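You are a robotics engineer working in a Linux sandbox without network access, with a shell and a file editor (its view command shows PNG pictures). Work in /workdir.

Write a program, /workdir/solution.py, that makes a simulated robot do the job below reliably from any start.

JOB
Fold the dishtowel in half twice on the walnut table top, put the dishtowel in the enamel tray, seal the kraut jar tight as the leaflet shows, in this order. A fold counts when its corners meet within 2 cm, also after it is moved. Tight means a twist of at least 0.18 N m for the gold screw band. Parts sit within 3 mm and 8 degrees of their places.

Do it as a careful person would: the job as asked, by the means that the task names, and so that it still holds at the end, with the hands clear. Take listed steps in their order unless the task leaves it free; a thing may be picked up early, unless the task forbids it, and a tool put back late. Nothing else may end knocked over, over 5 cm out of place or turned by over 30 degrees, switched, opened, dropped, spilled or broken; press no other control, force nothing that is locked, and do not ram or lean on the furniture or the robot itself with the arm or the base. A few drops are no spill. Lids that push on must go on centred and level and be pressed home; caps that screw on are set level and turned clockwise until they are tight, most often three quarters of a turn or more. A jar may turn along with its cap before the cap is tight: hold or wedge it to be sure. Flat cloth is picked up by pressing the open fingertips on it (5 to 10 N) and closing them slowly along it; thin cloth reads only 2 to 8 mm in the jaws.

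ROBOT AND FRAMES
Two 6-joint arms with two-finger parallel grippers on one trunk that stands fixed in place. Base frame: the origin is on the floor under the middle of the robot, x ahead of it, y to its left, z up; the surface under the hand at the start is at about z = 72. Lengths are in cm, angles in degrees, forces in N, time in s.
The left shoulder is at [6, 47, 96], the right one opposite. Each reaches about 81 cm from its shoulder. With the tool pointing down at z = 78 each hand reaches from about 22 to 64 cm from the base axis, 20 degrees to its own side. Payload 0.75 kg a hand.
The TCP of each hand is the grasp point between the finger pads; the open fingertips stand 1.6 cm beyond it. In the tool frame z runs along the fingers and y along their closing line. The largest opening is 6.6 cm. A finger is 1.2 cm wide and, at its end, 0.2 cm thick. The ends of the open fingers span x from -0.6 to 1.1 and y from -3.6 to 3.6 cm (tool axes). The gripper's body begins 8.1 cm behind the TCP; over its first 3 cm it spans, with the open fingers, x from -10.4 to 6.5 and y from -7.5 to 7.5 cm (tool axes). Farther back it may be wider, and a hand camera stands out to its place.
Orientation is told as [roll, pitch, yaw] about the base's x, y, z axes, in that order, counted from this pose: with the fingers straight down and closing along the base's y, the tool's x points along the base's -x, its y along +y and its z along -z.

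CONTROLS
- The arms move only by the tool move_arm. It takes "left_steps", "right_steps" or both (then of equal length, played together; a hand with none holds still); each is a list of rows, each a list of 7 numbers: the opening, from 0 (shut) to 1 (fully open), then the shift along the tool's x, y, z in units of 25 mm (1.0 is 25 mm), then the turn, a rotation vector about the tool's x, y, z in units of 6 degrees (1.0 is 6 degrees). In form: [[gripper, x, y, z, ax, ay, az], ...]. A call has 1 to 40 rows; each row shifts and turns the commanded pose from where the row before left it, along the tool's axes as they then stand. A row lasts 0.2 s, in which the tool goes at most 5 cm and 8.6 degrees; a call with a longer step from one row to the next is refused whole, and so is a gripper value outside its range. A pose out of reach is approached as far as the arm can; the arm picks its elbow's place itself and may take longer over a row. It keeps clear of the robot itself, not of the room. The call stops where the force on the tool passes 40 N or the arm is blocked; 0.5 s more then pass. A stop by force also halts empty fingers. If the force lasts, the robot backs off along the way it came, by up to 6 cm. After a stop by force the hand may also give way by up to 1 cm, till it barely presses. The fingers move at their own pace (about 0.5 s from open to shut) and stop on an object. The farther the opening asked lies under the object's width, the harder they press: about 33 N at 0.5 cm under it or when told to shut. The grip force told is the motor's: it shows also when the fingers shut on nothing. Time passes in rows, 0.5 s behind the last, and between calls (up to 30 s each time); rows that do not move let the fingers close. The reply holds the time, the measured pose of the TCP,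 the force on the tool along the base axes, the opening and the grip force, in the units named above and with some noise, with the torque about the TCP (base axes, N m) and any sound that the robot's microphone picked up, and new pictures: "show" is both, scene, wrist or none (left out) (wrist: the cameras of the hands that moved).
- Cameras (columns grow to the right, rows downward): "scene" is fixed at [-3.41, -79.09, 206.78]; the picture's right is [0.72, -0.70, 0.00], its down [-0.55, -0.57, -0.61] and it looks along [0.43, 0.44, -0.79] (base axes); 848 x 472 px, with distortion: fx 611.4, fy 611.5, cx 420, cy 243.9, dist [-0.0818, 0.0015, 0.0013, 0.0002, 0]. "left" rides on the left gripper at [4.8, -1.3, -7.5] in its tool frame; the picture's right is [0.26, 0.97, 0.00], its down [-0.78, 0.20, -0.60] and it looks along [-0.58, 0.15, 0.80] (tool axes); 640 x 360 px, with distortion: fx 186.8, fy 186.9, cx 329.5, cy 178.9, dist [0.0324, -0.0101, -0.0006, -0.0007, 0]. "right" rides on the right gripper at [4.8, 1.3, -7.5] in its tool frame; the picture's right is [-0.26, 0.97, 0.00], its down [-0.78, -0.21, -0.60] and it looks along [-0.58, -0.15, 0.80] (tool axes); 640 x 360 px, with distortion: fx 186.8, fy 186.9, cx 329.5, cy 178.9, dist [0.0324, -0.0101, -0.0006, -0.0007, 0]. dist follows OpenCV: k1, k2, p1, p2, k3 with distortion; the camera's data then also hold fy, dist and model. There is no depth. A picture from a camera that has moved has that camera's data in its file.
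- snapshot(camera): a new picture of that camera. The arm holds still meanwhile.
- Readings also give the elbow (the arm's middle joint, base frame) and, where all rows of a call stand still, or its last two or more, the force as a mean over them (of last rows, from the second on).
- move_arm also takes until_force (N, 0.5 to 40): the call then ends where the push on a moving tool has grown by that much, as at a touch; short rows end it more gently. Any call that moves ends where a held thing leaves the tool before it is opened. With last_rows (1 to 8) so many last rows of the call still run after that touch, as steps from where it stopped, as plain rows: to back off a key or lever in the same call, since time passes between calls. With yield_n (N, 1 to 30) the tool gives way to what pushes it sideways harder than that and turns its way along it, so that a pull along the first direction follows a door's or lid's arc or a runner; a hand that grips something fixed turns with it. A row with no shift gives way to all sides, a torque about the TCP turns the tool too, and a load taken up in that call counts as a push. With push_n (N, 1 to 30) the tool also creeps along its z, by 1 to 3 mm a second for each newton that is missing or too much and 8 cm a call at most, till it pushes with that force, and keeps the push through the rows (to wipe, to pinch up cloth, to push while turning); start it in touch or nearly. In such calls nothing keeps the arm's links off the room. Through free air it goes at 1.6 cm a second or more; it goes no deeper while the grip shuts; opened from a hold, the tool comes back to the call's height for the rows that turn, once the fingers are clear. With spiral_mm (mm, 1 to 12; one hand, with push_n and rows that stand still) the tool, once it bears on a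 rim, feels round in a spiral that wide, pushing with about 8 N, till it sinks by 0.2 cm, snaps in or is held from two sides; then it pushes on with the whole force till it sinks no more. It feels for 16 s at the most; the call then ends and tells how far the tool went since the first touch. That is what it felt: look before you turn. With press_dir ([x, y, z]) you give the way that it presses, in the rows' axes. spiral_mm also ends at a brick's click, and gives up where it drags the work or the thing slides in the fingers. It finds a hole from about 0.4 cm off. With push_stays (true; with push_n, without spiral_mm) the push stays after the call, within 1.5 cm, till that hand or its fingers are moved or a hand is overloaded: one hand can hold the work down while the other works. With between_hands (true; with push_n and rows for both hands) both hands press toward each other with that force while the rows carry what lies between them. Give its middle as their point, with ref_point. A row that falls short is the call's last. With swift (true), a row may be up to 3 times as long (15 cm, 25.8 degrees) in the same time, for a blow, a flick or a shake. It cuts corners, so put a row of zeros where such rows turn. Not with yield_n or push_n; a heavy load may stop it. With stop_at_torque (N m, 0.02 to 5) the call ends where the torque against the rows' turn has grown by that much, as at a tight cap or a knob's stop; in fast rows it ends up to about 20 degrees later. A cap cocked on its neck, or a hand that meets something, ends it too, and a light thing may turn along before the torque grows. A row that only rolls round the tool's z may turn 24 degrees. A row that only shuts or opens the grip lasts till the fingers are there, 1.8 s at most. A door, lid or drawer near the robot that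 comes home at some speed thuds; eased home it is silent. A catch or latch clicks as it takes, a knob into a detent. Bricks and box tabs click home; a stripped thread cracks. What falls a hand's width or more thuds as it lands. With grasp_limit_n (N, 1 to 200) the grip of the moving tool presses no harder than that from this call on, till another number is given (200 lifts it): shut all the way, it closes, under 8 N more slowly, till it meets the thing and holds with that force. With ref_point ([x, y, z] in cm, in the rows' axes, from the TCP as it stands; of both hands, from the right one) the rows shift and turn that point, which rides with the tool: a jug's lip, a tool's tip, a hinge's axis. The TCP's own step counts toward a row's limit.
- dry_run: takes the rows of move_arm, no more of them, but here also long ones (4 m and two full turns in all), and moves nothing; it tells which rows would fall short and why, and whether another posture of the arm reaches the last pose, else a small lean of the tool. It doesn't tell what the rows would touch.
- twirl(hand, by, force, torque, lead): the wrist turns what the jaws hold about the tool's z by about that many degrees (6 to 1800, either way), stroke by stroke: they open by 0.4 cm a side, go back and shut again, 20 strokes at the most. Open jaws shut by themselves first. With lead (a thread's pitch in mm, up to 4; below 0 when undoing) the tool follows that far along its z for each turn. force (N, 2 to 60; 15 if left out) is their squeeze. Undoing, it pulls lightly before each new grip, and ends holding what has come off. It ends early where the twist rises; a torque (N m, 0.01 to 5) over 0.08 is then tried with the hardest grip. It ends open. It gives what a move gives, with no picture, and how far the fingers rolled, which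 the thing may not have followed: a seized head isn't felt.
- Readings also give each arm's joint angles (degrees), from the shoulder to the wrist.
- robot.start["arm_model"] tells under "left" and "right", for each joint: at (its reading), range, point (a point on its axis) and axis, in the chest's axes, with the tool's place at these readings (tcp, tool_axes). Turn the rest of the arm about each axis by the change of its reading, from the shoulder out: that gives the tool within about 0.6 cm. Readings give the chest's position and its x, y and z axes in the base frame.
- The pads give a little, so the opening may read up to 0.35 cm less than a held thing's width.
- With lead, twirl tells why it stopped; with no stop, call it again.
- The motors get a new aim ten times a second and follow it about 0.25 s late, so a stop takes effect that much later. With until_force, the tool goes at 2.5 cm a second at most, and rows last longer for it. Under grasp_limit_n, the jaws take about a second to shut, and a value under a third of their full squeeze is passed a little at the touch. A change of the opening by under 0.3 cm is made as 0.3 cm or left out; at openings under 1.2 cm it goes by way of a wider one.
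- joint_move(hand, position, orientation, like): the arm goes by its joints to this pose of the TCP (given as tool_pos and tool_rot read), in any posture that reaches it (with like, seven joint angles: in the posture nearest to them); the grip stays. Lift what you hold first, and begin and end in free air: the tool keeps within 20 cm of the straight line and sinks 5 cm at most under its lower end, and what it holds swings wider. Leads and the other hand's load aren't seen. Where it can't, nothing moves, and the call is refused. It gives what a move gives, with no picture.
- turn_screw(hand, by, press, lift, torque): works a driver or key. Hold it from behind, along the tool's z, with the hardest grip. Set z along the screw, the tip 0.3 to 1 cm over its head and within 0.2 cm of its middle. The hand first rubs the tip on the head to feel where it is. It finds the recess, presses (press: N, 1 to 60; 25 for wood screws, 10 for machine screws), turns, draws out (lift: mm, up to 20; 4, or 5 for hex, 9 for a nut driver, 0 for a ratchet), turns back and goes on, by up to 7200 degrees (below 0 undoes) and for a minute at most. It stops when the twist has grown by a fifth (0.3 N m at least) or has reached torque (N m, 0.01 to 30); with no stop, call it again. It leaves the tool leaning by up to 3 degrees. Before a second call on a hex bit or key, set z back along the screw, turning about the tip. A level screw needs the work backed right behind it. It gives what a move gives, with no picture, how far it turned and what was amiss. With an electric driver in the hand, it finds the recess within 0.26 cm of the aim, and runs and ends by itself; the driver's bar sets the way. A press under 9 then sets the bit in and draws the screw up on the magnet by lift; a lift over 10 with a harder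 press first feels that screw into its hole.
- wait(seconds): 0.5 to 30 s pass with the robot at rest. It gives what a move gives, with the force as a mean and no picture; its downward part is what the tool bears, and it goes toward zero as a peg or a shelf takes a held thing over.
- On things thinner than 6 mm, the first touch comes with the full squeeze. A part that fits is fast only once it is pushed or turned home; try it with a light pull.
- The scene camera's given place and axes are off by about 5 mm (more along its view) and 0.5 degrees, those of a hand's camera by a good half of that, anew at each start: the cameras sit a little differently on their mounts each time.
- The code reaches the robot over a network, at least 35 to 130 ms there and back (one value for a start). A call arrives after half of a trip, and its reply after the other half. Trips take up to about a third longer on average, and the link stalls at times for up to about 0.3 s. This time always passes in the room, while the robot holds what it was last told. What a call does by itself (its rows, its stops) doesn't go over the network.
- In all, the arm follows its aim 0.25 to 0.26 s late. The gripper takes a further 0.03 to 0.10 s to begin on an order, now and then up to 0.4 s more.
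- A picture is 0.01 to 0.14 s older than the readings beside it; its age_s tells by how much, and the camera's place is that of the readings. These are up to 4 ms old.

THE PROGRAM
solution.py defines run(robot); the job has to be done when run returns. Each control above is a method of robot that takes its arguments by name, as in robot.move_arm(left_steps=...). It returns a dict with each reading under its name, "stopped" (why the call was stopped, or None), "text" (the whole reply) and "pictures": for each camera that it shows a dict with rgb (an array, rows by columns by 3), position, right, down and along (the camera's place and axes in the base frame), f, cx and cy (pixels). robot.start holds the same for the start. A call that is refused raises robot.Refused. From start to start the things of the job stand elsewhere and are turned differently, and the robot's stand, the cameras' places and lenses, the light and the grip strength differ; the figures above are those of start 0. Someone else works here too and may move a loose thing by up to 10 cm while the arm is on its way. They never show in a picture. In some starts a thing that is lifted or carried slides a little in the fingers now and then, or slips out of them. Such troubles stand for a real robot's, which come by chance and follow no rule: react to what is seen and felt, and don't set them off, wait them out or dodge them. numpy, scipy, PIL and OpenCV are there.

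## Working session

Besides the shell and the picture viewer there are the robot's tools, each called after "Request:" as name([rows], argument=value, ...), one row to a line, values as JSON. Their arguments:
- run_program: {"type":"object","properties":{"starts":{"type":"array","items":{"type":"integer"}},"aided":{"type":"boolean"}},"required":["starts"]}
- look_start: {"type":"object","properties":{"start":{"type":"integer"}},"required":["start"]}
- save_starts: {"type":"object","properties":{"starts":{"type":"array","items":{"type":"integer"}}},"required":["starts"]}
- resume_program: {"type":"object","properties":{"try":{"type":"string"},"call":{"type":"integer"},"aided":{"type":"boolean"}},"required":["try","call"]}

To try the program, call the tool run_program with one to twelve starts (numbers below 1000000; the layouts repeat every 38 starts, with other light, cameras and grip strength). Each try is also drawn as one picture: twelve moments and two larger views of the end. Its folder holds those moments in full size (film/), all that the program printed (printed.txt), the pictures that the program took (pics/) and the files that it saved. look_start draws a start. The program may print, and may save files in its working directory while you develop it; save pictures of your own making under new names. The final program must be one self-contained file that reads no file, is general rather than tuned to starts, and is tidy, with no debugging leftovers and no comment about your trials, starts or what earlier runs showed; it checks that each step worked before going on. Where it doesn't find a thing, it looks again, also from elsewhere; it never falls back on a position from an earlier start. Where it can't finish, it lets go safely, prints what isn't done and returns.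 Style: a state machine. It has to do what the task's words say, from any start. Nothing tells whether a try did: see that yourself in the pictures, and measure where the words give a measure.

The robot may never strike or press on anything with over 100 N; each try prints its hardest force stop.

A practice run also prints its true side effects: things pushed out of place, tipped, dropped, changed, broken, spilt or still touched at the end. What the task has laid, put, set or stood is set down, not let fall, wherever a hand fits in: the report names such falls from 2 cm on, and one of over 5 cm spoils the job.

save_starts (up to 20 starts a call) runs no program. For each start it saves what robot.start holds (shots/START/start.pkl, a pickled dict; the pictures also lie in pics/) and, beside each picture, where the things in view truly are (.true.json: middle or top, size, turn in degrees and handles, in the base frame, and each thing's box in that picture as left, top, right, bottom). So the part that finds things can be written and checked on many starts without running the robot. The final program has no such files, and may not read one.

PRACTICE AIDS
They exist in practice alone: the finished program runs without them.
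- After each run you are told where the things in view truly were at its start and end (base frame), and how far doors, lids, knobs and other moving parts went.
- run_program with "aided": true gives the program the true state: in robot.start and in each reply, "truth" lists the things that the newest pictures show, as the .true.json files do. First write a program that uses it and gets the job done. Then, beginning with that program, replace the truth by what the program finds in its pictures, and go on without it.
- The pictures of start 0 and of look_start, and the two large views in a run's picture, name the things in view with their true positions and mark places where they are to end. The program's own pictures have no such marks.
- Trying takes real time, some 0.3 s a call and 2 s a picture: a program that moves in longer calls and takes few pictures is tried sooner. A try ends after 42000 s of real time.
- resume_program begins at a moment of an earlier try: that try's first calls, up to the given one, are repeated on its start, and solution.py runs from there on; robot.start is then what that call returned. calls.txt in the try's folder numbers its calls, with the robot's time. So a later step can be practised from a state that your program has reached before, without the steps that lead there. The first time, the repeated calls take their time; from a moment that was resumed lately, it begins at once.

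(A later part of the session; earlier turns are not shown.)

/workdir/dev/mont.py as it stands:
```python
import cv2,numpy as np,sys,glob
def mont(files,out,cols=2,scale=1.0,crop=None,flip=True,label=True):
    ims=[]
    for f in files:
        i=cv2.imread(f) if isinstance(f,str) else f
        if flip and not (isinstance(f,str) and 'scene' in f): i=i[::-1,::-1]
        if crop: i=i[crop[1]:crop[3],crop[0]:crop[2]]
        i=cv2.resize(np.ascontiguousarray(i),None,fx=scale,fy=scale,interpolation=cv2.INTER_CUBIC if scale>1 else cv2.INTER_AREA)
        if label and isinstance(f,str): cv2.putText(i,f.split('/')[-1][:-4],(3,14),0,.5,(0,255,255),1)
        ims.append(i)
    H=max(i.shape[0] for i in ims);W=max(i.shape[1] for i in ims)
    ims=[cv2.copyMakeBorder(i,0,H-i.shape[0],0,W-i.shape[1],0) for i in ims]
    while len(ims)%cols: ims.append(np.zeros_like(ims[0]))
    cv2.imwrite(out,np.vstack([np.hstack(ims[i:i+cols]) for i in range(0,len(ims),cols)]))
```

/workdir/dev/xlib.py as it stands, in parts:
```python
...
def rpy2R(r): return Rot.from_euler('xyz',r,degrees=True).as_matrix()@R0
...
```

```bash
cd /workdir/dev; cat > kin.py <<'E'
import numpy as np
from scipy.spatial.transform import Rotation as Rot
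IDX=[0,1,3,4,5,6]
class Kin:
    def __init__(s,m):
        s.at=np.array(m['at'])[IDX]; s.pt=np.array(m['point'])[IDX]+[0,0,96]; s.ax=np.array(m['axis'])[IDX]
        s.ax/=np.linalg.norm(s.ax,axis=1)[:,None]
        s.p=np.array(m['tcp'])+[0,0,96]; s.R=Rot.from_matrix(np.array(m['tool_axes']).T).as_matrix()
    def fk(s,q):
        R=np.eye(3);t=np.zeros(3);A=[];P=[]
        for a,c,d in zip(s.ax,s.pt,np.radians(q-s.at)):
            A.append(R@a);P.append(R@c+t)
            Q=Rot.from_rotvec(a*d).as_matrix(); t=t+R@(c-Q@c); R=R@Q
        p=R@s.p+t;A=np.array(A)
        return p,R@s.R,np.vstack([np.cross(A,p-np.array(P)).T,A.T])
    def ik(s,p,R,q):
        q=np.array(q,float)
        for i in range(30):
            p1,R1,J=s.fk(q); e=np.r_[p-p1,Rot.from_matrix(R@R1.T).as_rotvec()]
            d=np.degrees(np.linalg.solve(J,e)); q+=d*min(1,15/max(1e-9,abs(d).max()))
            if abs(d).max()<1e-4: break
        return q
E
cat > a3.py <<'E'
import pickle,sys
from kin import *
from xlib import rpy2R
np.set_printoptions(precision=2,suppress=True,linewidth=200,floatmode='fixed',sign=' ')
for s in sys.argv[1:]:
    L=pickle.load(open(f'../runs/005_start{s}/log.pkl','rb')); K=Kin(L[0][2]['arm_model']['left']); print('start',s)
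    qp=None;qcp=None
    for n,k,r in L[2:]:
        q0=np.array(r['left_joint angles'])[IDX]
        p=np.array(r['left_tool_pos']);R=rpy2R(r['left_tool_rot'])
        q=K.ik(p,R,q0); qc=K.ik(*r['cmd']['left'],q0)
        J=K.fk(q)[2]; J[:3]/=100; tau=J.T@np.r_[r['left_wrist_force'],r['left_wrist_torque']]
        if qp is not None: print('%5.1f'%r['time_s'],'dqc',(qc-qcp)[:5],'dq',(q-qp)[:5],'lag',qc-q,'tau',tau[:5])
        else: print(q,q0,qc-q)
        qp=q;qcp=qc
E
python3 a3.py 3 | cut -c1-175 | awk 'NR<3||NR%1==0'; python3 a3.py 6 | cut -c1-175 | head -15
```

```text
start 3
[47.07 31.59 70.72 -0.51 77.75  0.23] [47.10 31.60 70.80 -0.50 77.70  0.20] [ 0.34  0.37 -0.50  0.51  0.13 -0.29]
  5.2 dqc [ 0.00  0.65 -1.11  0.00  0.46] dq [ 0.08  0.68 -1.25  0.00  0.57] lag [ 0.26  0.33 -0.36  0.51  0.02 -0.26] tau [-0.18  1.94  5.35  0.08  3.33]
  6.0 dqc [ 0.00  0.65 -1.13  0.00  0.47] dq [ 0.08  0.68 -1.31  0.00  0.63] lag [ 0.18  0.30 -0.18  0.51 -0.13 -0.34] tau [-0.44  1.84  5.26 -0.07  3.34]
  6.8 dqc [ 0.00  0.66 -1.15  0.00  0.49] dq [ 0.05  0.68 -0.94  0.00  0.26] lag [ 0.13  0.29 -0.39  0.51  0.09 -0.29] tau [-0.26  1.86  5.27 -0.01  3.36]
  7.5 dqc [ 0.00  0.67 -1.17  0.00  0.50] dq [ 0.07  0.58 -1.29  0.00  0.71] lag [ 0.06  0.39 -0.27  0.51 -0.12 -0.25] tau [-0.59  1.91  5.31 -0.11  3.43]
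  8.3 dqc [ 0.00  0.69 -1.20  0.00  0.51] dq [-0.01  0.75 -1.35  0.00  0.60] lag [ 0.07  0.32 -0.12  0.51 -0.20 -0.24] tau [-0.12  2.47  5.47  0.01  3.34]
  9.1 dqc [ 0.00  0.70 -1.22  0.00  0.53] dq [ 0.03  0.74 -1.15  0.00  0.42] lag [ 0.04  0.28 -0.19  0.51 -0.09 -0.26] tau [-0.61  2.25  5.36 -0.10  3.40]
  9.8 dqc [ 0.00  0.71 -1.25  0.00  0.54] dq [ 0.01  0.72 -1.28  0.00  0.56] lag [ 0.03  0.28 -0.16  0.51 -0.12 -0.26] tau [ 0.32  1.48  5.26  0.20  3.79]
 10.6 dqc [ 0.00  0.72 -1.28  0.00  0.56] dq [-0.00  0.87 -1.72  0.00  0.94] lag [ 0.03  0.13  0.27  0.50 -0.50 -0.25] tau [-0.23  2.53  5.73  0.02  3.72]
 11.4 dqc [-0.00 -0.72  1.28 -0.00 -0.56] dq [ 0.01 -0.02  0.62  0.00 -0.30] lag [ 0.03 -0.58  0.94  0.50 -0.76 -0.26] tau [-0.43 -2.66 -3.51 -0.08 -1.60]
 12.1 dqc [-0.00 -0.71  1.25 -0.00 -0.54] dq [-0.01  0.00  1.43  0.00 -0.74] lag [ 0.03 -1.29  0.76  0.50 -0.57 -0.26] tau [ 0.01 -1.19 -3.98  0.08 -2.75]
 12.9 dqc [-0.00 -0.70  1.22 -0.00 -0.53] dq [ 0.03  0.04  0.98  0.00 -0.33] lag [ 0.01 -2.03  1.00  0.50 -0.77 -0.29] tau [-0.12 -1.16 -5.28 -0.03 -3.89]
 13.7 dqc [-0.00 -0.69  1.20 -0.00 -0.51] dq [ 0.02 -0.36  1.27 -0.00 -0.61] lag [-0.01 -2.35  0.92  0.50 -0.67 -0.21] tau [-0.15 -1.14 -5.44  0.04 -3.97]
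 14.4 dqc [-0.00 -0.67  1.17 -0.00 -0.50] dq [ 0.04 -0.71  1.08  0.00 -0.37] lag [-0.05 -2.32  1.01  0.50 -0.80 -0.36] tau [ 0.44 -0.46 -5.17  0.18 -4.03]
 15.2 dqc [-0.00 -0.66  1.15 -0.00 -0.49] dq [ 0.01 -0.65  1.26 -0.00 -0.71] lag [-0.07 -2.33  0.90  0.50 -0.57 -0.28] tau [-0.19 -0.73 -5.28 -0.04 -3.96]
 16.0 dqc [-0.00 -0.65  1.13 -0.00 -0.47] dq [-0.00 -0.75  1.17 -0.00 -0.41] lag [-0.07 -2.23  0.86  0.50 -0.63 -0.28] tau [ 0.08 -1.21 -5.69  0.03 -4.00]
 16.7 dqc [-0.00 -0.65  1.11 -0.00 -0.46] dq [-0.01 -0.72  1.43 -0.00 -0.72] lag [-0.05 -2.16  0.54  0.50 -0.38 -0.28] tau [-0.06 -0.74 -5.29  0.04 -3.85]
 17.5 dqc [-0.00 -0.64  1.09 -0.00 -0.45] dq [ 0.01 -0.80  1.27 -0.00 -0.47] lag [-0.06 -2.00  0.36  0.51 -0.36 -0.29] tau [ 0.06 -0.82 -5.16  0.05 -3.65]
 18.3 dqc [-0.00 -0.63  1.07 -0.00 -0.44] dq [-0.02 -0.49  0.68 -0.00 -0.19] lag [-0.04 -2.14  0.75  0.51 -0.61 -0.27] tau [ 0.04 -1.00 -5.64  0.03 -3.95]
 19.1 dqc [-0.00 -0.62  1.05 -0.00 -0.43] dq [ 0.02 -0.63  1.08 -0.00 -0.44] lag [-0.07 -2.12  0.73  0.51 -0.60 -0.30] tau [-0.13 -0.57 -5.14  0.00 -3.70]
 19.8 dqc [-0.00 -0.61  1.04 -0.00 -0.42] dq [ 0.01 -0.57  1.01 -0.00 -0.43] lag [-0.08 -2.16  0.76  0.51 -0.59 -0.32] tau [-0.04 -0.88 -5.16  0.00 -3.54]
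 20.6 dqc [ 0.00  0.61 -1.04  0.00  0.42] dq [-0.02 -0.15  0.02 -0.00 -0.07] lag [-0.06 -1.40 -0.30  0.51 -0.10 -0.30] tau [-0.13  3.25  3.09  0.02  0.72]
 21.4 dqc [ 0.00  0.62 -1.05  0.00  0.43] dq [-0.01  0.05 -1.03 -0.00  0.38] lag [-0.05 -0.83 -0.32  0.51 -0.05 -0.29] tau [ 0.11  2.81  3.61  0.12  1.37]
 22.1 dqc [ 0.00  0.63 -1.07  0.00  0.44] dq [ 0.02 -0.05 -1.05 -0.00  0.40] lag [-0.08 -0.16 -0.34  0.51 -0.00 -0.31] tau [-0.15  1.96  4.09  0.03  2.17]
 22.9 dqc [ 0.00  0.64 -1.09  0.00  0.45] dq [-0.02  0.01 -1.04 -0.00  0.43] lag [-0.05  0.47 -0.39  0.51  0.02 -0.28] tau [ 0.12  1.49  4.90  0.16  3.10]
 23.7 dqc [ 0.00  0.65 -1.11  0.00  0.46] dq [ 0.02  0.79 -1.48  0.00  0.78] lag [-0.08  0.32 -0.02  0.51 -0.30 -0.30] tau [ 0.01  1.71  5.07  0.09  3.19]
 24.4 dqc [ 0.00  0.65 -1.13  0.00  0.47] dq [-0.04  0.65 -1.04  0.00  0.39] lag [-0.04  0.33 -0.12  0.51 -0.21 -0.25] tau [-0.04  1.50  5.14  0.07  3.38]
 25.2 dqc [ 0.00  0.66 -1.15  0.00  0.49] dq [ 0.01  0.81 -1.21  0.00  0.40] lag [-0.04  0.18 -0.06  0.51 -0.12 -0.26] tau [-0.09  1.78  5.35  0.03  3.49]
 26.0 dqc [ 0.00  0.67 -1.17  0.00  0.50] dq [ 0.01  0.52 -0.94  0.00  0.42] lag [-0.06  0.34 -0.30  0.51 -0.04 -0.27] tau [ 0.14  2.15  5.59  0.15  3.51]
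 26.7 dqc [ 0.00  0.69 -1.20  0.00  0.51] dq [ 0.01  0.54 -1.07  0.00  0.53] lag [-0.07  0.49 -0.42  0.51 -0.06 -0.27] tau [ 0.47  2.31  5.60  0.21  3.53]
 27.5 dqc [ 0.00  0.70 -1.22  0.00  0.53] dq [-0.03  0.82 -1.42  0.00  0.60] lag [-0.04  0.36 -0.23  0.51 -0.13 -0.34] tau [-0.31  1.68  5.00 -0.05  3.34]
start 6
[47.19 31.84 70.60 -0.71 78.31  0.49] [47.20 31.80 70.70 -0.70 78.20  0.50] [ 0.23  0.12 -0.39  0.71 -0.44 -0.53]
  5.4 dqc [ -0.00   9.62 -16.98  -0.00   7.36] dq [  0.11   9.52 -16.48   0.01   6.35] lag [ 0.12  0.21 -0.89  0.70  0.57 -0.16] tau [ 0.23  2.76  6.27  0.11  4.52]
  6.5 dqc [ 0.00  0.00  0.00 -0.00 -0.00] dq [ 0.02  0.31 -0.62  0.00  0.21] lag [ 0.11 -0.09 -0.27  0.70  0.37 -0.17] tau [ 0.11  2.73  6.03  0.06  4.27]
  8.1 dqc [-0.00 -0.00  0.00  0.00 -0.00] dq [-0.00  0.07 -0.17  0.00  0.10] lag [ 0.11 -0.17 -0.10  0.70  0.27 -0.17] tau [-0.66  2.36  5.47 -0.22  3.95]
 11.6 dqc [ 0.00  0.00 -0.00 -0.00  0.00] dq [ 0.02  0.00 -0.02 -0.00 -0.08] lag [ 0.09 -0.17 -0.08  0.70  0.35 -0.09] tau [-0.22  1.44  3.75 -0.06  2.79]
 12.4 dqc [-4.22  0.41 -0.75 -0.00  0.34] dq [-3.97  0.20 -0.28 -0.01  0.24] lag [-0.16  0.05 -0.55  0.71  0.45 -0.24] tau [-0.23  1.73  4.41 -0.06  3.33]
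 13.5 dqc [ 0.00 -0.00  0.00 -0.00  0.00] dq [-0.06 -0.06  0.08  0.01 -0.13] lag [-0.09  0.10 -0.63  0.70  0.58 -0.07] tau [ 0.28  1.38  3.93  0.09  3.07]
 15.1 dqc [ 0.00  0.00  0.00  0.00  0.00] dq [-0.02 -0.02  0.02  0.00  0.00] lag [-0.07  0.12 -0.65  0.70  0.58 -0.05] tau [ 0.65  1.22  3.23  0.23  2.48]
 18.7 dqc [-0.00  0.00 -0.00  0.00  0.00] dq [-0.03  0.08 -0.16  0.00  0.08] lag [-0.04  0.05 -0.49  0.70  0.49 -0.02] tau [-0.19  1.06  3.20 -0.10  2.50]
 19.5 dqc [ 0.00 -0.15 -7.37 -0.00  7.52] dq [-0.01  0.31 -6.38  0.03  7.08] lag [-0.03 -0.41 -1.47  0.67  0.93 -0.03] tau [-0.04  3.64  5.06 -0.04  3.15]
 20.6 dqc [-0.00 -0.00  0.00 -0.00 -0.00] dq [ 0.01  0.01 -0.26  0.00  0.26] lag [-0.05 -0.42 -1.21  0.67  0.68 -0.04] tau [-0.59  3.46  4.68 -0.19  2.79]
 22.1 dqc [ 0.00  0.00 -0.00  0.00  0.00] dq [-0.00 -0.06  0.02  0.01 -0.05] lag [-0.05 -0.36 -1.23  0.66  0.73 -0.04] tau [-0.30  3.11  4.02 -0.10  2.32]
 25.7 dqc [ 0.00  0.00 -0.00  0.00  0.00] dq [-0.01 -0.03 -0.15  0.01  0.08] lag [-0.04 -0.33 -1.08  0.66  0.65 -0.03] tau [ 0.22  1.65  2.43  0.05  1.51]
 26.5 dqc [ -0.33 -10.88  19.08  -0.00  -8.19] dq [ 0.00 -9.14 17.33 -0.06 -7.39] lag [-0.37 -2.06  0.67  0.72 -0.16 -0.36] tau [ 0.88 -1.74 -5.52  0.26 -3.87]
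```

```bash
cd /workdir/dev; cat > a3.py <<'E'
import pickle,sys
from kin import *
from xlib import rpy2R
np.set_printoptions(precision=2,suppress=True,linewidth=200,floatmode='fixed',sign=' ')
for s in sys.argv[1:]:
    L=pickle.load(open(f'../runs/005_start{s}/log.pkl','rb')); K=Kin(L[0][2]['arm_model']['left']); print('start',s)
    qp=None;qcp=None
    for n,k,r in L[2:]:
        q=np.array(r['left_joint angles'])[IDX]
        p=np.array(r['left_tool_pos']);R=rpy2R(r['left_tool_rot'])
        pc,Rc=r['cmd']['left']
        qc=K.ik(pc,Rc,q)
        e=(p-pc)@Rc*[-1,1,-1]
        np.set_printoptions(precision=1)
        a=f"{qc-qcp if qp is not None else ''} lag {qc-q}"
        np.set_printoptions(precision=2)
        print('%4.1f'%r['time_s'],a,'e',e)
        qp=q;qcp=qc
E
python3 a3.py 3 | sed -n '2,4p;9,16p;22,28p'; python3 a3.py 4 | sed -n '8,15p;21,26p';  python3 a3.py 5 | sed -n '2,32p' ; python3 a3.py 8
```

```text
 4.4  lag [ 0.3  0.4 -0.6  0.5  0.2 -0.3] e [-0.16  0.47  0.07]
 5.2 [ 0.0  0.6 -1.1  0.0  0.5  0.0] lag [ 0.3  0.3 -0.3  0.5  0.0 -0.3] e [-0.13  0.40  0.11]
 6.0 [ 0.0  0.7 -1.1  0.0  0.5  0.0] lag [ 0.2  0.4 -0.2  0.5 -0.1 -0.3] e [-0.10  0.33  0.18]
 9.8 [ 0.0  0.7 -1.3  0.0  0.5  0.0] lag [ 0.0  0.3 -0.1  0.5 -0.1 -0.3] e [-0.09  0.21  0.17]
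10.6 [ 0.0  0.7 -1.3  0.0  0.6  0.0] lag [ 0.0  0.1  0.2  0.5 -0.5 -0.3] e [-0.05  0.21  0.26]
11.4 [-0.0 -0.7  1.3 -0.0 -0.6 -0.0] lag [ 0.0 -0.6  1.0  0.5 -0.8 -0.3] e [ 0.09  0.20 -0.04]
12.1 [-0.0 -0.7  1.3 -0.0 -0.5 -0.0] lag [ 0.0 -1.3  0.8  0.5 -0.7 -0.3] e [ 0.03  0.20 -0.78]
12.9 [-0.0 -0.7  1.2 -0.0 -0.5 -0.0] lag [ 0.0 -2.0  1.0  0.5 -0.8 -0.3] e [ 0.01  0.18 -1.32]
13.7 [-0.0 -0.7  1.2 -0.0 -0.5 -0.0] lag [ 0.0 -2.3  1.0  0.5 -0.7 -0.3] e [-0.02  0.16 -1.64]
14.4 [-0.0 -0.7  1.2 -0.0 -0.5 -0.0] lag [-0.1 -2.4  1.0  0.5 -0.7 -0.4] e [-0.01  0.12 -1.55]
15.2 [-0.0 -0.7  1.2 -0.0 -0.5 -0.0] lag [-0.1 -2.3  1.0  0.5 -0.6 -0.4] e [ 0.02  0.11 -1.61]
19.8 [-0.0 -0.6  1.0 -0.0 -0.4 -0.0] lag [-0.1 -2.1  0.7  0.5 -0.6 -0.4] e [-0.02  0.10 -1.47]
20.6 [ 0.0  0.6 -1.0  0.0  0.4  0.0] lag [-0.1 -1.4 -0.3  0.5 -0.2 -0.4] e [-0.29  0.12 -1.35]
21.4 [ 0.0  0.6 -1.1  0.0  0.4  0.0] lag [-0.1 -0.8 -0.4  0.5 -0.0 -0.4] e [-0.23  0.13 -0.88]
22.1 [ 0.0  0.6 -1.1  0.0  0.4  0.0] lag [-0.1 -0.2 -0.3  0.5 -0.1 -0.4] e [-0.17  0.11 -0.31]
22.9 [ 0.0  0.6 -1.1  0.0  0.5  0.0] lag [-0.1  0.5 -0.3  0.5 -0.0 -0.4] e [-0.14  0.13  0.21]
23.7 [ 0.0  0.6 -1.1  0.0  0.5  0.0] lag [-0.1  0.3  0.0  0.5 -0.3 -0.4] e [-0.09  0.11  0.27]
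24.4 [ 0.0  0.7 -1.1  0.0  0.5  0.0] lag [-0.1  0.4 -0.1  0.5 -0.2 -0.4] e [-0.10  0.14  0.23]
 9.6 [-0.3  0.0 -0.0 -0.0  0.0 -0.3] lag [-0.2  0.0 -0.1  0.5 -0.3 -0.3] e [-0.10 -0.08  0.02]
10.4 [-0.3  0.0 -0.0 -0.0  0.0 -0.3] lag [-0.3  0.0 -0.0  0.5 -0.3 -0.3] e [-0.11 -0.09  0.05]
11.2 [-0.3  0.0 -0.0 -0.0  0.0 -0.3] lag [-0.3  0.1 -0.1  0.5 -0.2 -0.3] e [-0.11 -0.10  0.03]
12.0 [ 0.3 -0.0  0.0  0.0 -0.0  0.3] lag [ 0.0  0.0 -0.0  0.5 -0.3  0.1] e [-0.11  0.22  0.04]
12.8 [ 0.3 -0.0  0.0  0.0 -0.0  0.3] lag [-0.0  0.0  0.1  0.5 -0.3 -0.1] e [-0.08  0.14  0.05]
13.5 [ 0.3 -0.0  0.0  0.0 -0.0  0.3] lag [ 0.0  0.0  0.1  0.5 -0.3 -0.0] e [-0.06  0.19  0.06]
14.3 [ 0.3 -0.0  0.0  0.0 -0.0  0.3] lag [-0.0 -0.0  0.2  0.5 -0.3 -0.1] e [-0.04  0.14  0.06]
15.1 [ 0.3 -0.0  0.0  0.0 -0.0  0.3] lag [-0.1 -0.0  0.2  0.5 -0.3 -0.1] e [-0.00  0.12  0.06]
19.8 [ 0.3  0.0 -0.0  0.0  0.0  0.3] lag [ 0.1 -0.1  0.3  0.6 -0.4 -0.0] e [ 0.01  0.25  0.04]
20.6 [ 0.3  0.0 -0.0  0.0  0.0  0.3] lag [ 0.1 -0.1  0.3  0.6 -0.4  0.0] e [ 0.01  0.20  0.03]
21.4 [-0.3 -0.0  0.0 -0.0 -0.0 -0.3] lag [-0.2 -0.1  0.3  0.6 -0.4 -0.3] e [ 0.01 -0.10  0.02]
22.2 [-0.3 -0.0  0.0 -0.0 -0.0 -0.3] lag [-0.3 -0.1  0.3  0.6 -0.4 -0.4] e [ 0.01 -0.08  0.01]
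23.0 [-0.3 -0.0  0.0 -0.0 -0.0 -0.3] lag [-0.3 -0.2  0.3  0.6 -0.4 -0.4] e [ 0.01 -0.05  0.01]
23.8 [-0.3 -0.0  0.0 -0.0 -0.0 -0.3] lag [-0.3 -0.2  0.4  0.6 -0.4 -0.3] e [ 0.00 -0.06 -0.01]
 4.3  lag [ 0.2  0.3 -0.2  0.2 -0.1 -0.2] e [-0.12  0.26  0.16]
 5.1 [-0.0 -0.1 -0.4 -0.0  0.5  0.0] lag [ 0.2 -0.1  0.2  0.2 -0.0 -0.0] e [ 0.07  0.25 -0.00]
 5.9 [-0.0 -0.1 -0.4 -0.0  0.5  0.0] lag [ 0.2 -0.2 -0.0  0.2  0.0 -0.0] e [-0.02  0.25 -0.24]
 6.7 [-0.0 -0.1 -0.4 -0.0  0.5  0.0] lag [ 0.2 -0.3  0.0  0.2 -0.1 -0.0] e [-0.04  0.22 -0.29]
 7.4 [-0.0 -0.1 -0.4 -0.0  0.5  0.0] lag [ 0.2 -0.4 -0.2  0.2  0.0 -0.0] e [-0.08  0.22 -0.51]
 8.2 [-0.0 -0.1 -0.4 -0.0  0.5  0.0] lag [ 0.2 -0.6 -0.2  0.2  0.0 -0.0] e [-0.11  0.22 -0.65]
 9.0 [-0.0 -0.1 -0.4 -0.0  0.5  0.0] lag [ 0.1 -0.7 -0.1  0.2  0.0 -0.0] e [-0.07  0.20 -0.68]
 9.8 [-0.0 -0.1 -0.4 -0.0  0.5  0.0] lag [ 0.1 -0.8  0.2  0.2 -0.1 -0.0] e [-0.02  0.22 -0.63]
10.5 [-0.0 -0.1 -0.4 -0.0  0.5  0.0] lag [ 0.1 -0.9 -0.0  0.2 -0.0 -0.0] e [-0.06  0.20 -0.81]
11.3 [ 0.0  0.1  0.4  0.0 -0.5 -0.0] lag [ 0.1 -0.8  0.4  0.2 -0.4 -0.0] e [-0.02  0.19 -0.50]
12.1 [ 0.0  0.1  0.4  0.0 -0.5 -0.0] lag [ 0.1 -0.7  0.8  0.2 -0.6 -0.0] e [ 0.11  0.21 -0.22]
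12.8 [ 0.0  0.1  0.4  0.0 -0.5 -0.0] lag [ 0.1 -0.6  0.9  0.2 -0.6 -0.0] e [ 0.14  0.17 -0.07]
13.6 [ 0.0  0.1  0.4  0.0 -0.5 -0.0] lag [ 0.1 -0.4  1.0  0.2 -0.6 -0.0] e [ 0.25  0.18  0.10]
14.4 [ 0.0  0.1  0.4  0.0 -0.5 -0.0] lag [ 0.1 -0.4  0.8  0.2 -0.5 -0.0] e [ 0.18  0.18  0.08]
15.2 [ 0.0  0.1  0.4  0.0 -0.5 -0.0] lag [ 0.1 -0.3  0.8  0.2 -0.6 -0.0] e [ 0.12  0.17  0.16]
15.9 [ 0.0  0.1  0.4  0.0 -0.5 -0.0] lag [ 0.1 -0.2  0.8  0.2 -0.5 -0.0] e [ 0.16  0.17  0.25]
16.7 [ 0.0  0.1  0.4  0.0 -0.5 -0.0] lag [ 0.1 -0.0  0.7  0.2 -0.5 -0.0] e [ 0.13  0.15  0.33]
17.5 [ 0.0  0.1  0.3  0.0 -0.5 -0.0] lag [ 0.1  0.1  0.7  0.2 -0.5 -0.0] e [ 0.13  0.15  0.43]
18.2 [ 0.0  0.1  0.3  0.0 -0.5 -0.0] lag [ 0.1  0.3  0.6  0.2 -0.5 -0.0] e [ 0.16  0.17  0.55]
19.0 [ 0.0  0.2  0.3  0.0 -0.5 -0.0] lag [ 0.1  0.3  0.4  0.2 -0.4 -0.0] e [ 0.10  0.17  0.49]
19.8 [ 0.0  0.2  0.3  0.0 -0.5 -0.0] lag [ 0.1  0.1  0.7  0.2 -0.5 -0.0] e [ 0.21  0.16  0.46]
20.6 [-0.0 -0.2 -0.3 -0.0  0.5  0.0] lag [ 0.1 -0.1  0.4  0.2  0.0 -0.0] e [ 0.19  0.16  0.14]
21.3 [-0.0 -0.2 -0.3 -0.0  0.5  0.0] lag [ 0.1 -0.2  0.1  0.2 -0.0 -0.0] e [ 0.02  0.17 -0.16]
22.1 [-0.0 -0.1 -0.3 -0.0  0.5  0.0] lag [ 0.1 -0.4 -0.2  0.2  0.1 -0.0] e [-0.11  0.14 -0.45]
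22.9 [-0.0 -0.1 -0.3 -0.0  0.5  0.0] lag [ 0.1 -0.5 -0.2  0.2  0.1 -0.0] e [-0.15  0.15 -0.55]
23.6 [-0.0 -0.1 -0.4 -0.0  0.5  0.0] lag [ 0.1 -0.7  0.1  0.2  0.1 -0.0] e [-0.03  0.13 -0.54]
24.4 [-0.0 -0.1 -0.4 -0.0  0.5  0.0] lag [ 0.1 -0.8 -0.1  0.2  0.0 -0.0] e [-0.08  0.15 -0.73]
25.2 [-0.0 -0.1 -0.4 -0.0  0.5  0.0] lag [ 0.1 -0.9  0.0  0.2 -0.1 -0.0] e [-0.08  0.15 -0.77]
26.0 [-0.0 -0.1 -0.4 -0.0  0.5  0.0] lag [ 0.1 -1.0 -0.1  0.2  0.0 -0.0] e [-0.07  0.15 -0.89]
26.7 [-0.0 -0.1 -0.4 -0.0  0.5  0.0] lag [ 0.1 -1.1  0.1  0.2 -0.2 -0.0] e [-0.06  0.15 -0.91]
27.5 [-0.0 -0.1 -0.4 -0.0  0.5  0.0] lag [ 0.1 -1.2  0.2  0.2 -0.2 -0.0] e [-0.06  0.15 -1.00]
start 8
 3.9  lag [ 0.1  0.5 -0.6  0.4  0.1 -0.4] e [-0.23  0.27  0.10]
 7.3 [ -0.0   7.0 -12.2  -0.0   5.2  -0.0] lag [ 0.1  0.2 -0.2  0.4 -0.1 -0.2] e [-0.07  0.24  0.16]
10.9 [-3.2  0.2 -0.4 -0.0  0.2 -3.2] lag [-0.2  0.0  0.2  0.4 -0.2 -0.4] e [-0.01 -0.07  0.17]
14.2 [ 0.0 -0.6 -4.7 -0.0  5.3 -0.0] lag [-0.2 -0.5 -0.5  0.4  0.2 -0.3] e [-0.12 -0.05 -0.73]
17.6 [-0.2 -7.5 13.0  0.0 -5.5 -0.2] lag [-0.2 -2.1  0.7  0.4 -0.3 -0.4] e [ 0.11 -0.04 -1.48]
21.1 [ 3.4 -0.2  0.3  0.0 -0.1  3.4] lag [ 0.1 -1.9  0.2  0.5 -0.1 -0.0] e [ 0.04  0.25 -1.49]
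24.5 [-0.0  1.1  3.9  0.0 -5.0  0.0] lag [ 0.0 -0.6  0.8  0.5 -0.5 -0.1] e [ 0.12  0.17 -0.19]
26.1 [ -0.0   7.0 -12.2  -0.0   5.2  -0.0] lag [ 0.0  0.3 -0.5  0.5  0.2 -0.1] e [-0.11  0.21  0.06]
27.9 [-3.2  0.2 -0.4 -0.0  0.2 -3.2] lag [-0.3  0.2 -0.2  0.4 -0.0 -0.4] e [-0.09 -0.10  0.09]
29.4 [ 0.0 -0.6 -4.7 -0.0  5.3 -0.0] lag [-0.3 -0.4 -0.1  0.4 -0.1 -0.4] e [-0.06 -0.14 -0.38]
31.0 [-0.2 -7.5 13.0  0.0 -5.5 -0.2] lag [-0.3 -1.9  0.4  0.4 -0.2 -0.4] e [ 0.06 -0.07 -1.49]
32.8 [ 3.4 -0.2  0.3  0.0 -0.1  3.4] lag [ 0.1 -2.1  0.6  0.5 -0.3 -0.0] e [ 0.10  0.24 -1.45]
34.3 [-0.0  1.1  3.9  0.0 -5.0  0.0] lag [ 0.0 -0.8  0.7  0.5 -0.4 -0.1] e [ 0.12  0.22 -0.38]
35.5 [ -0.0   7.0 -12.2  -0.0   5.2  -0.0] lag [ 0.0  0.3 -0.8  0.5  0.5 -0.0] e [-0.14  0.20 -0.09]
36.6 [-3.2  0.2 -0.4 -0.0  0.2 -3.2] lag [-0.3  0.1 -0.2  0.4 -0.0 -0.4] e [-0.03 -0.09  0.06]
37.8 [ 0.0 -0.6 -4.7 -0.0  5.3 -0.0] lag [-0.3 -0.4  0.0  0.4 -0.0 -0.4] e [-0.01 -0.12 -0.44]
39.0 [-0.2 -7.5 13.0  0.0 -5.5 -0.2] lag [-0.2 -2.0  0.6  0.4 -0.4 -0.4] e [ 0.07 -0.05 -1.43]
40.1 [ 3.4 -0.2  0.3  0.0 -0.1  3.4] lag [ 0.0 -2.2  0.9  0.5 -0.4 -0.1] e [ 0.16  0.17 -1.39]
41.3 [-0.0  1.1  3.9  0.0 -5.0  0.0] lag [ 0.0 -0.9  0.7  0.5 -0.5 -0.2] e [ 0.10  0.15 -0.47]
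```

```bash
cd /workdir/dev; python3 -c "
from mont import *
a='../runs/004_start3/pics/';b='../runs/004_start1/pics/'
def c(f,x,y,s=60):
    i=cv2.imread(f)[::-1,::-1]; i=i[y-s:y+s,x-s:x+s]; return cv2.resize(np.ascontiguousarray(i),(480,480),interpolation=cv2.INTER_CUBIC)
mont([c(a+'004_left.png',284,278,40),c(a+'009_left.png',290,235,50),c(a+'014_left.png',285,260,50),c(a+'020_left.png',293,220,30),
c(a+'025_left.png',290,252,45),c(a+'035_left.png',274,278,60),c(a+'044_left.png',305,255,65),c(a+'045_left.png',285,255,70),
c(b+'019_left.png',304,240,30),c(b+'024_left.png',310,280,50),c(b+'043_left.png',300,265,60),c(b+'044_left.png',305,240,60)],'../v/a.png',4,1,flip=False)
"
```

```text
(no output)
```

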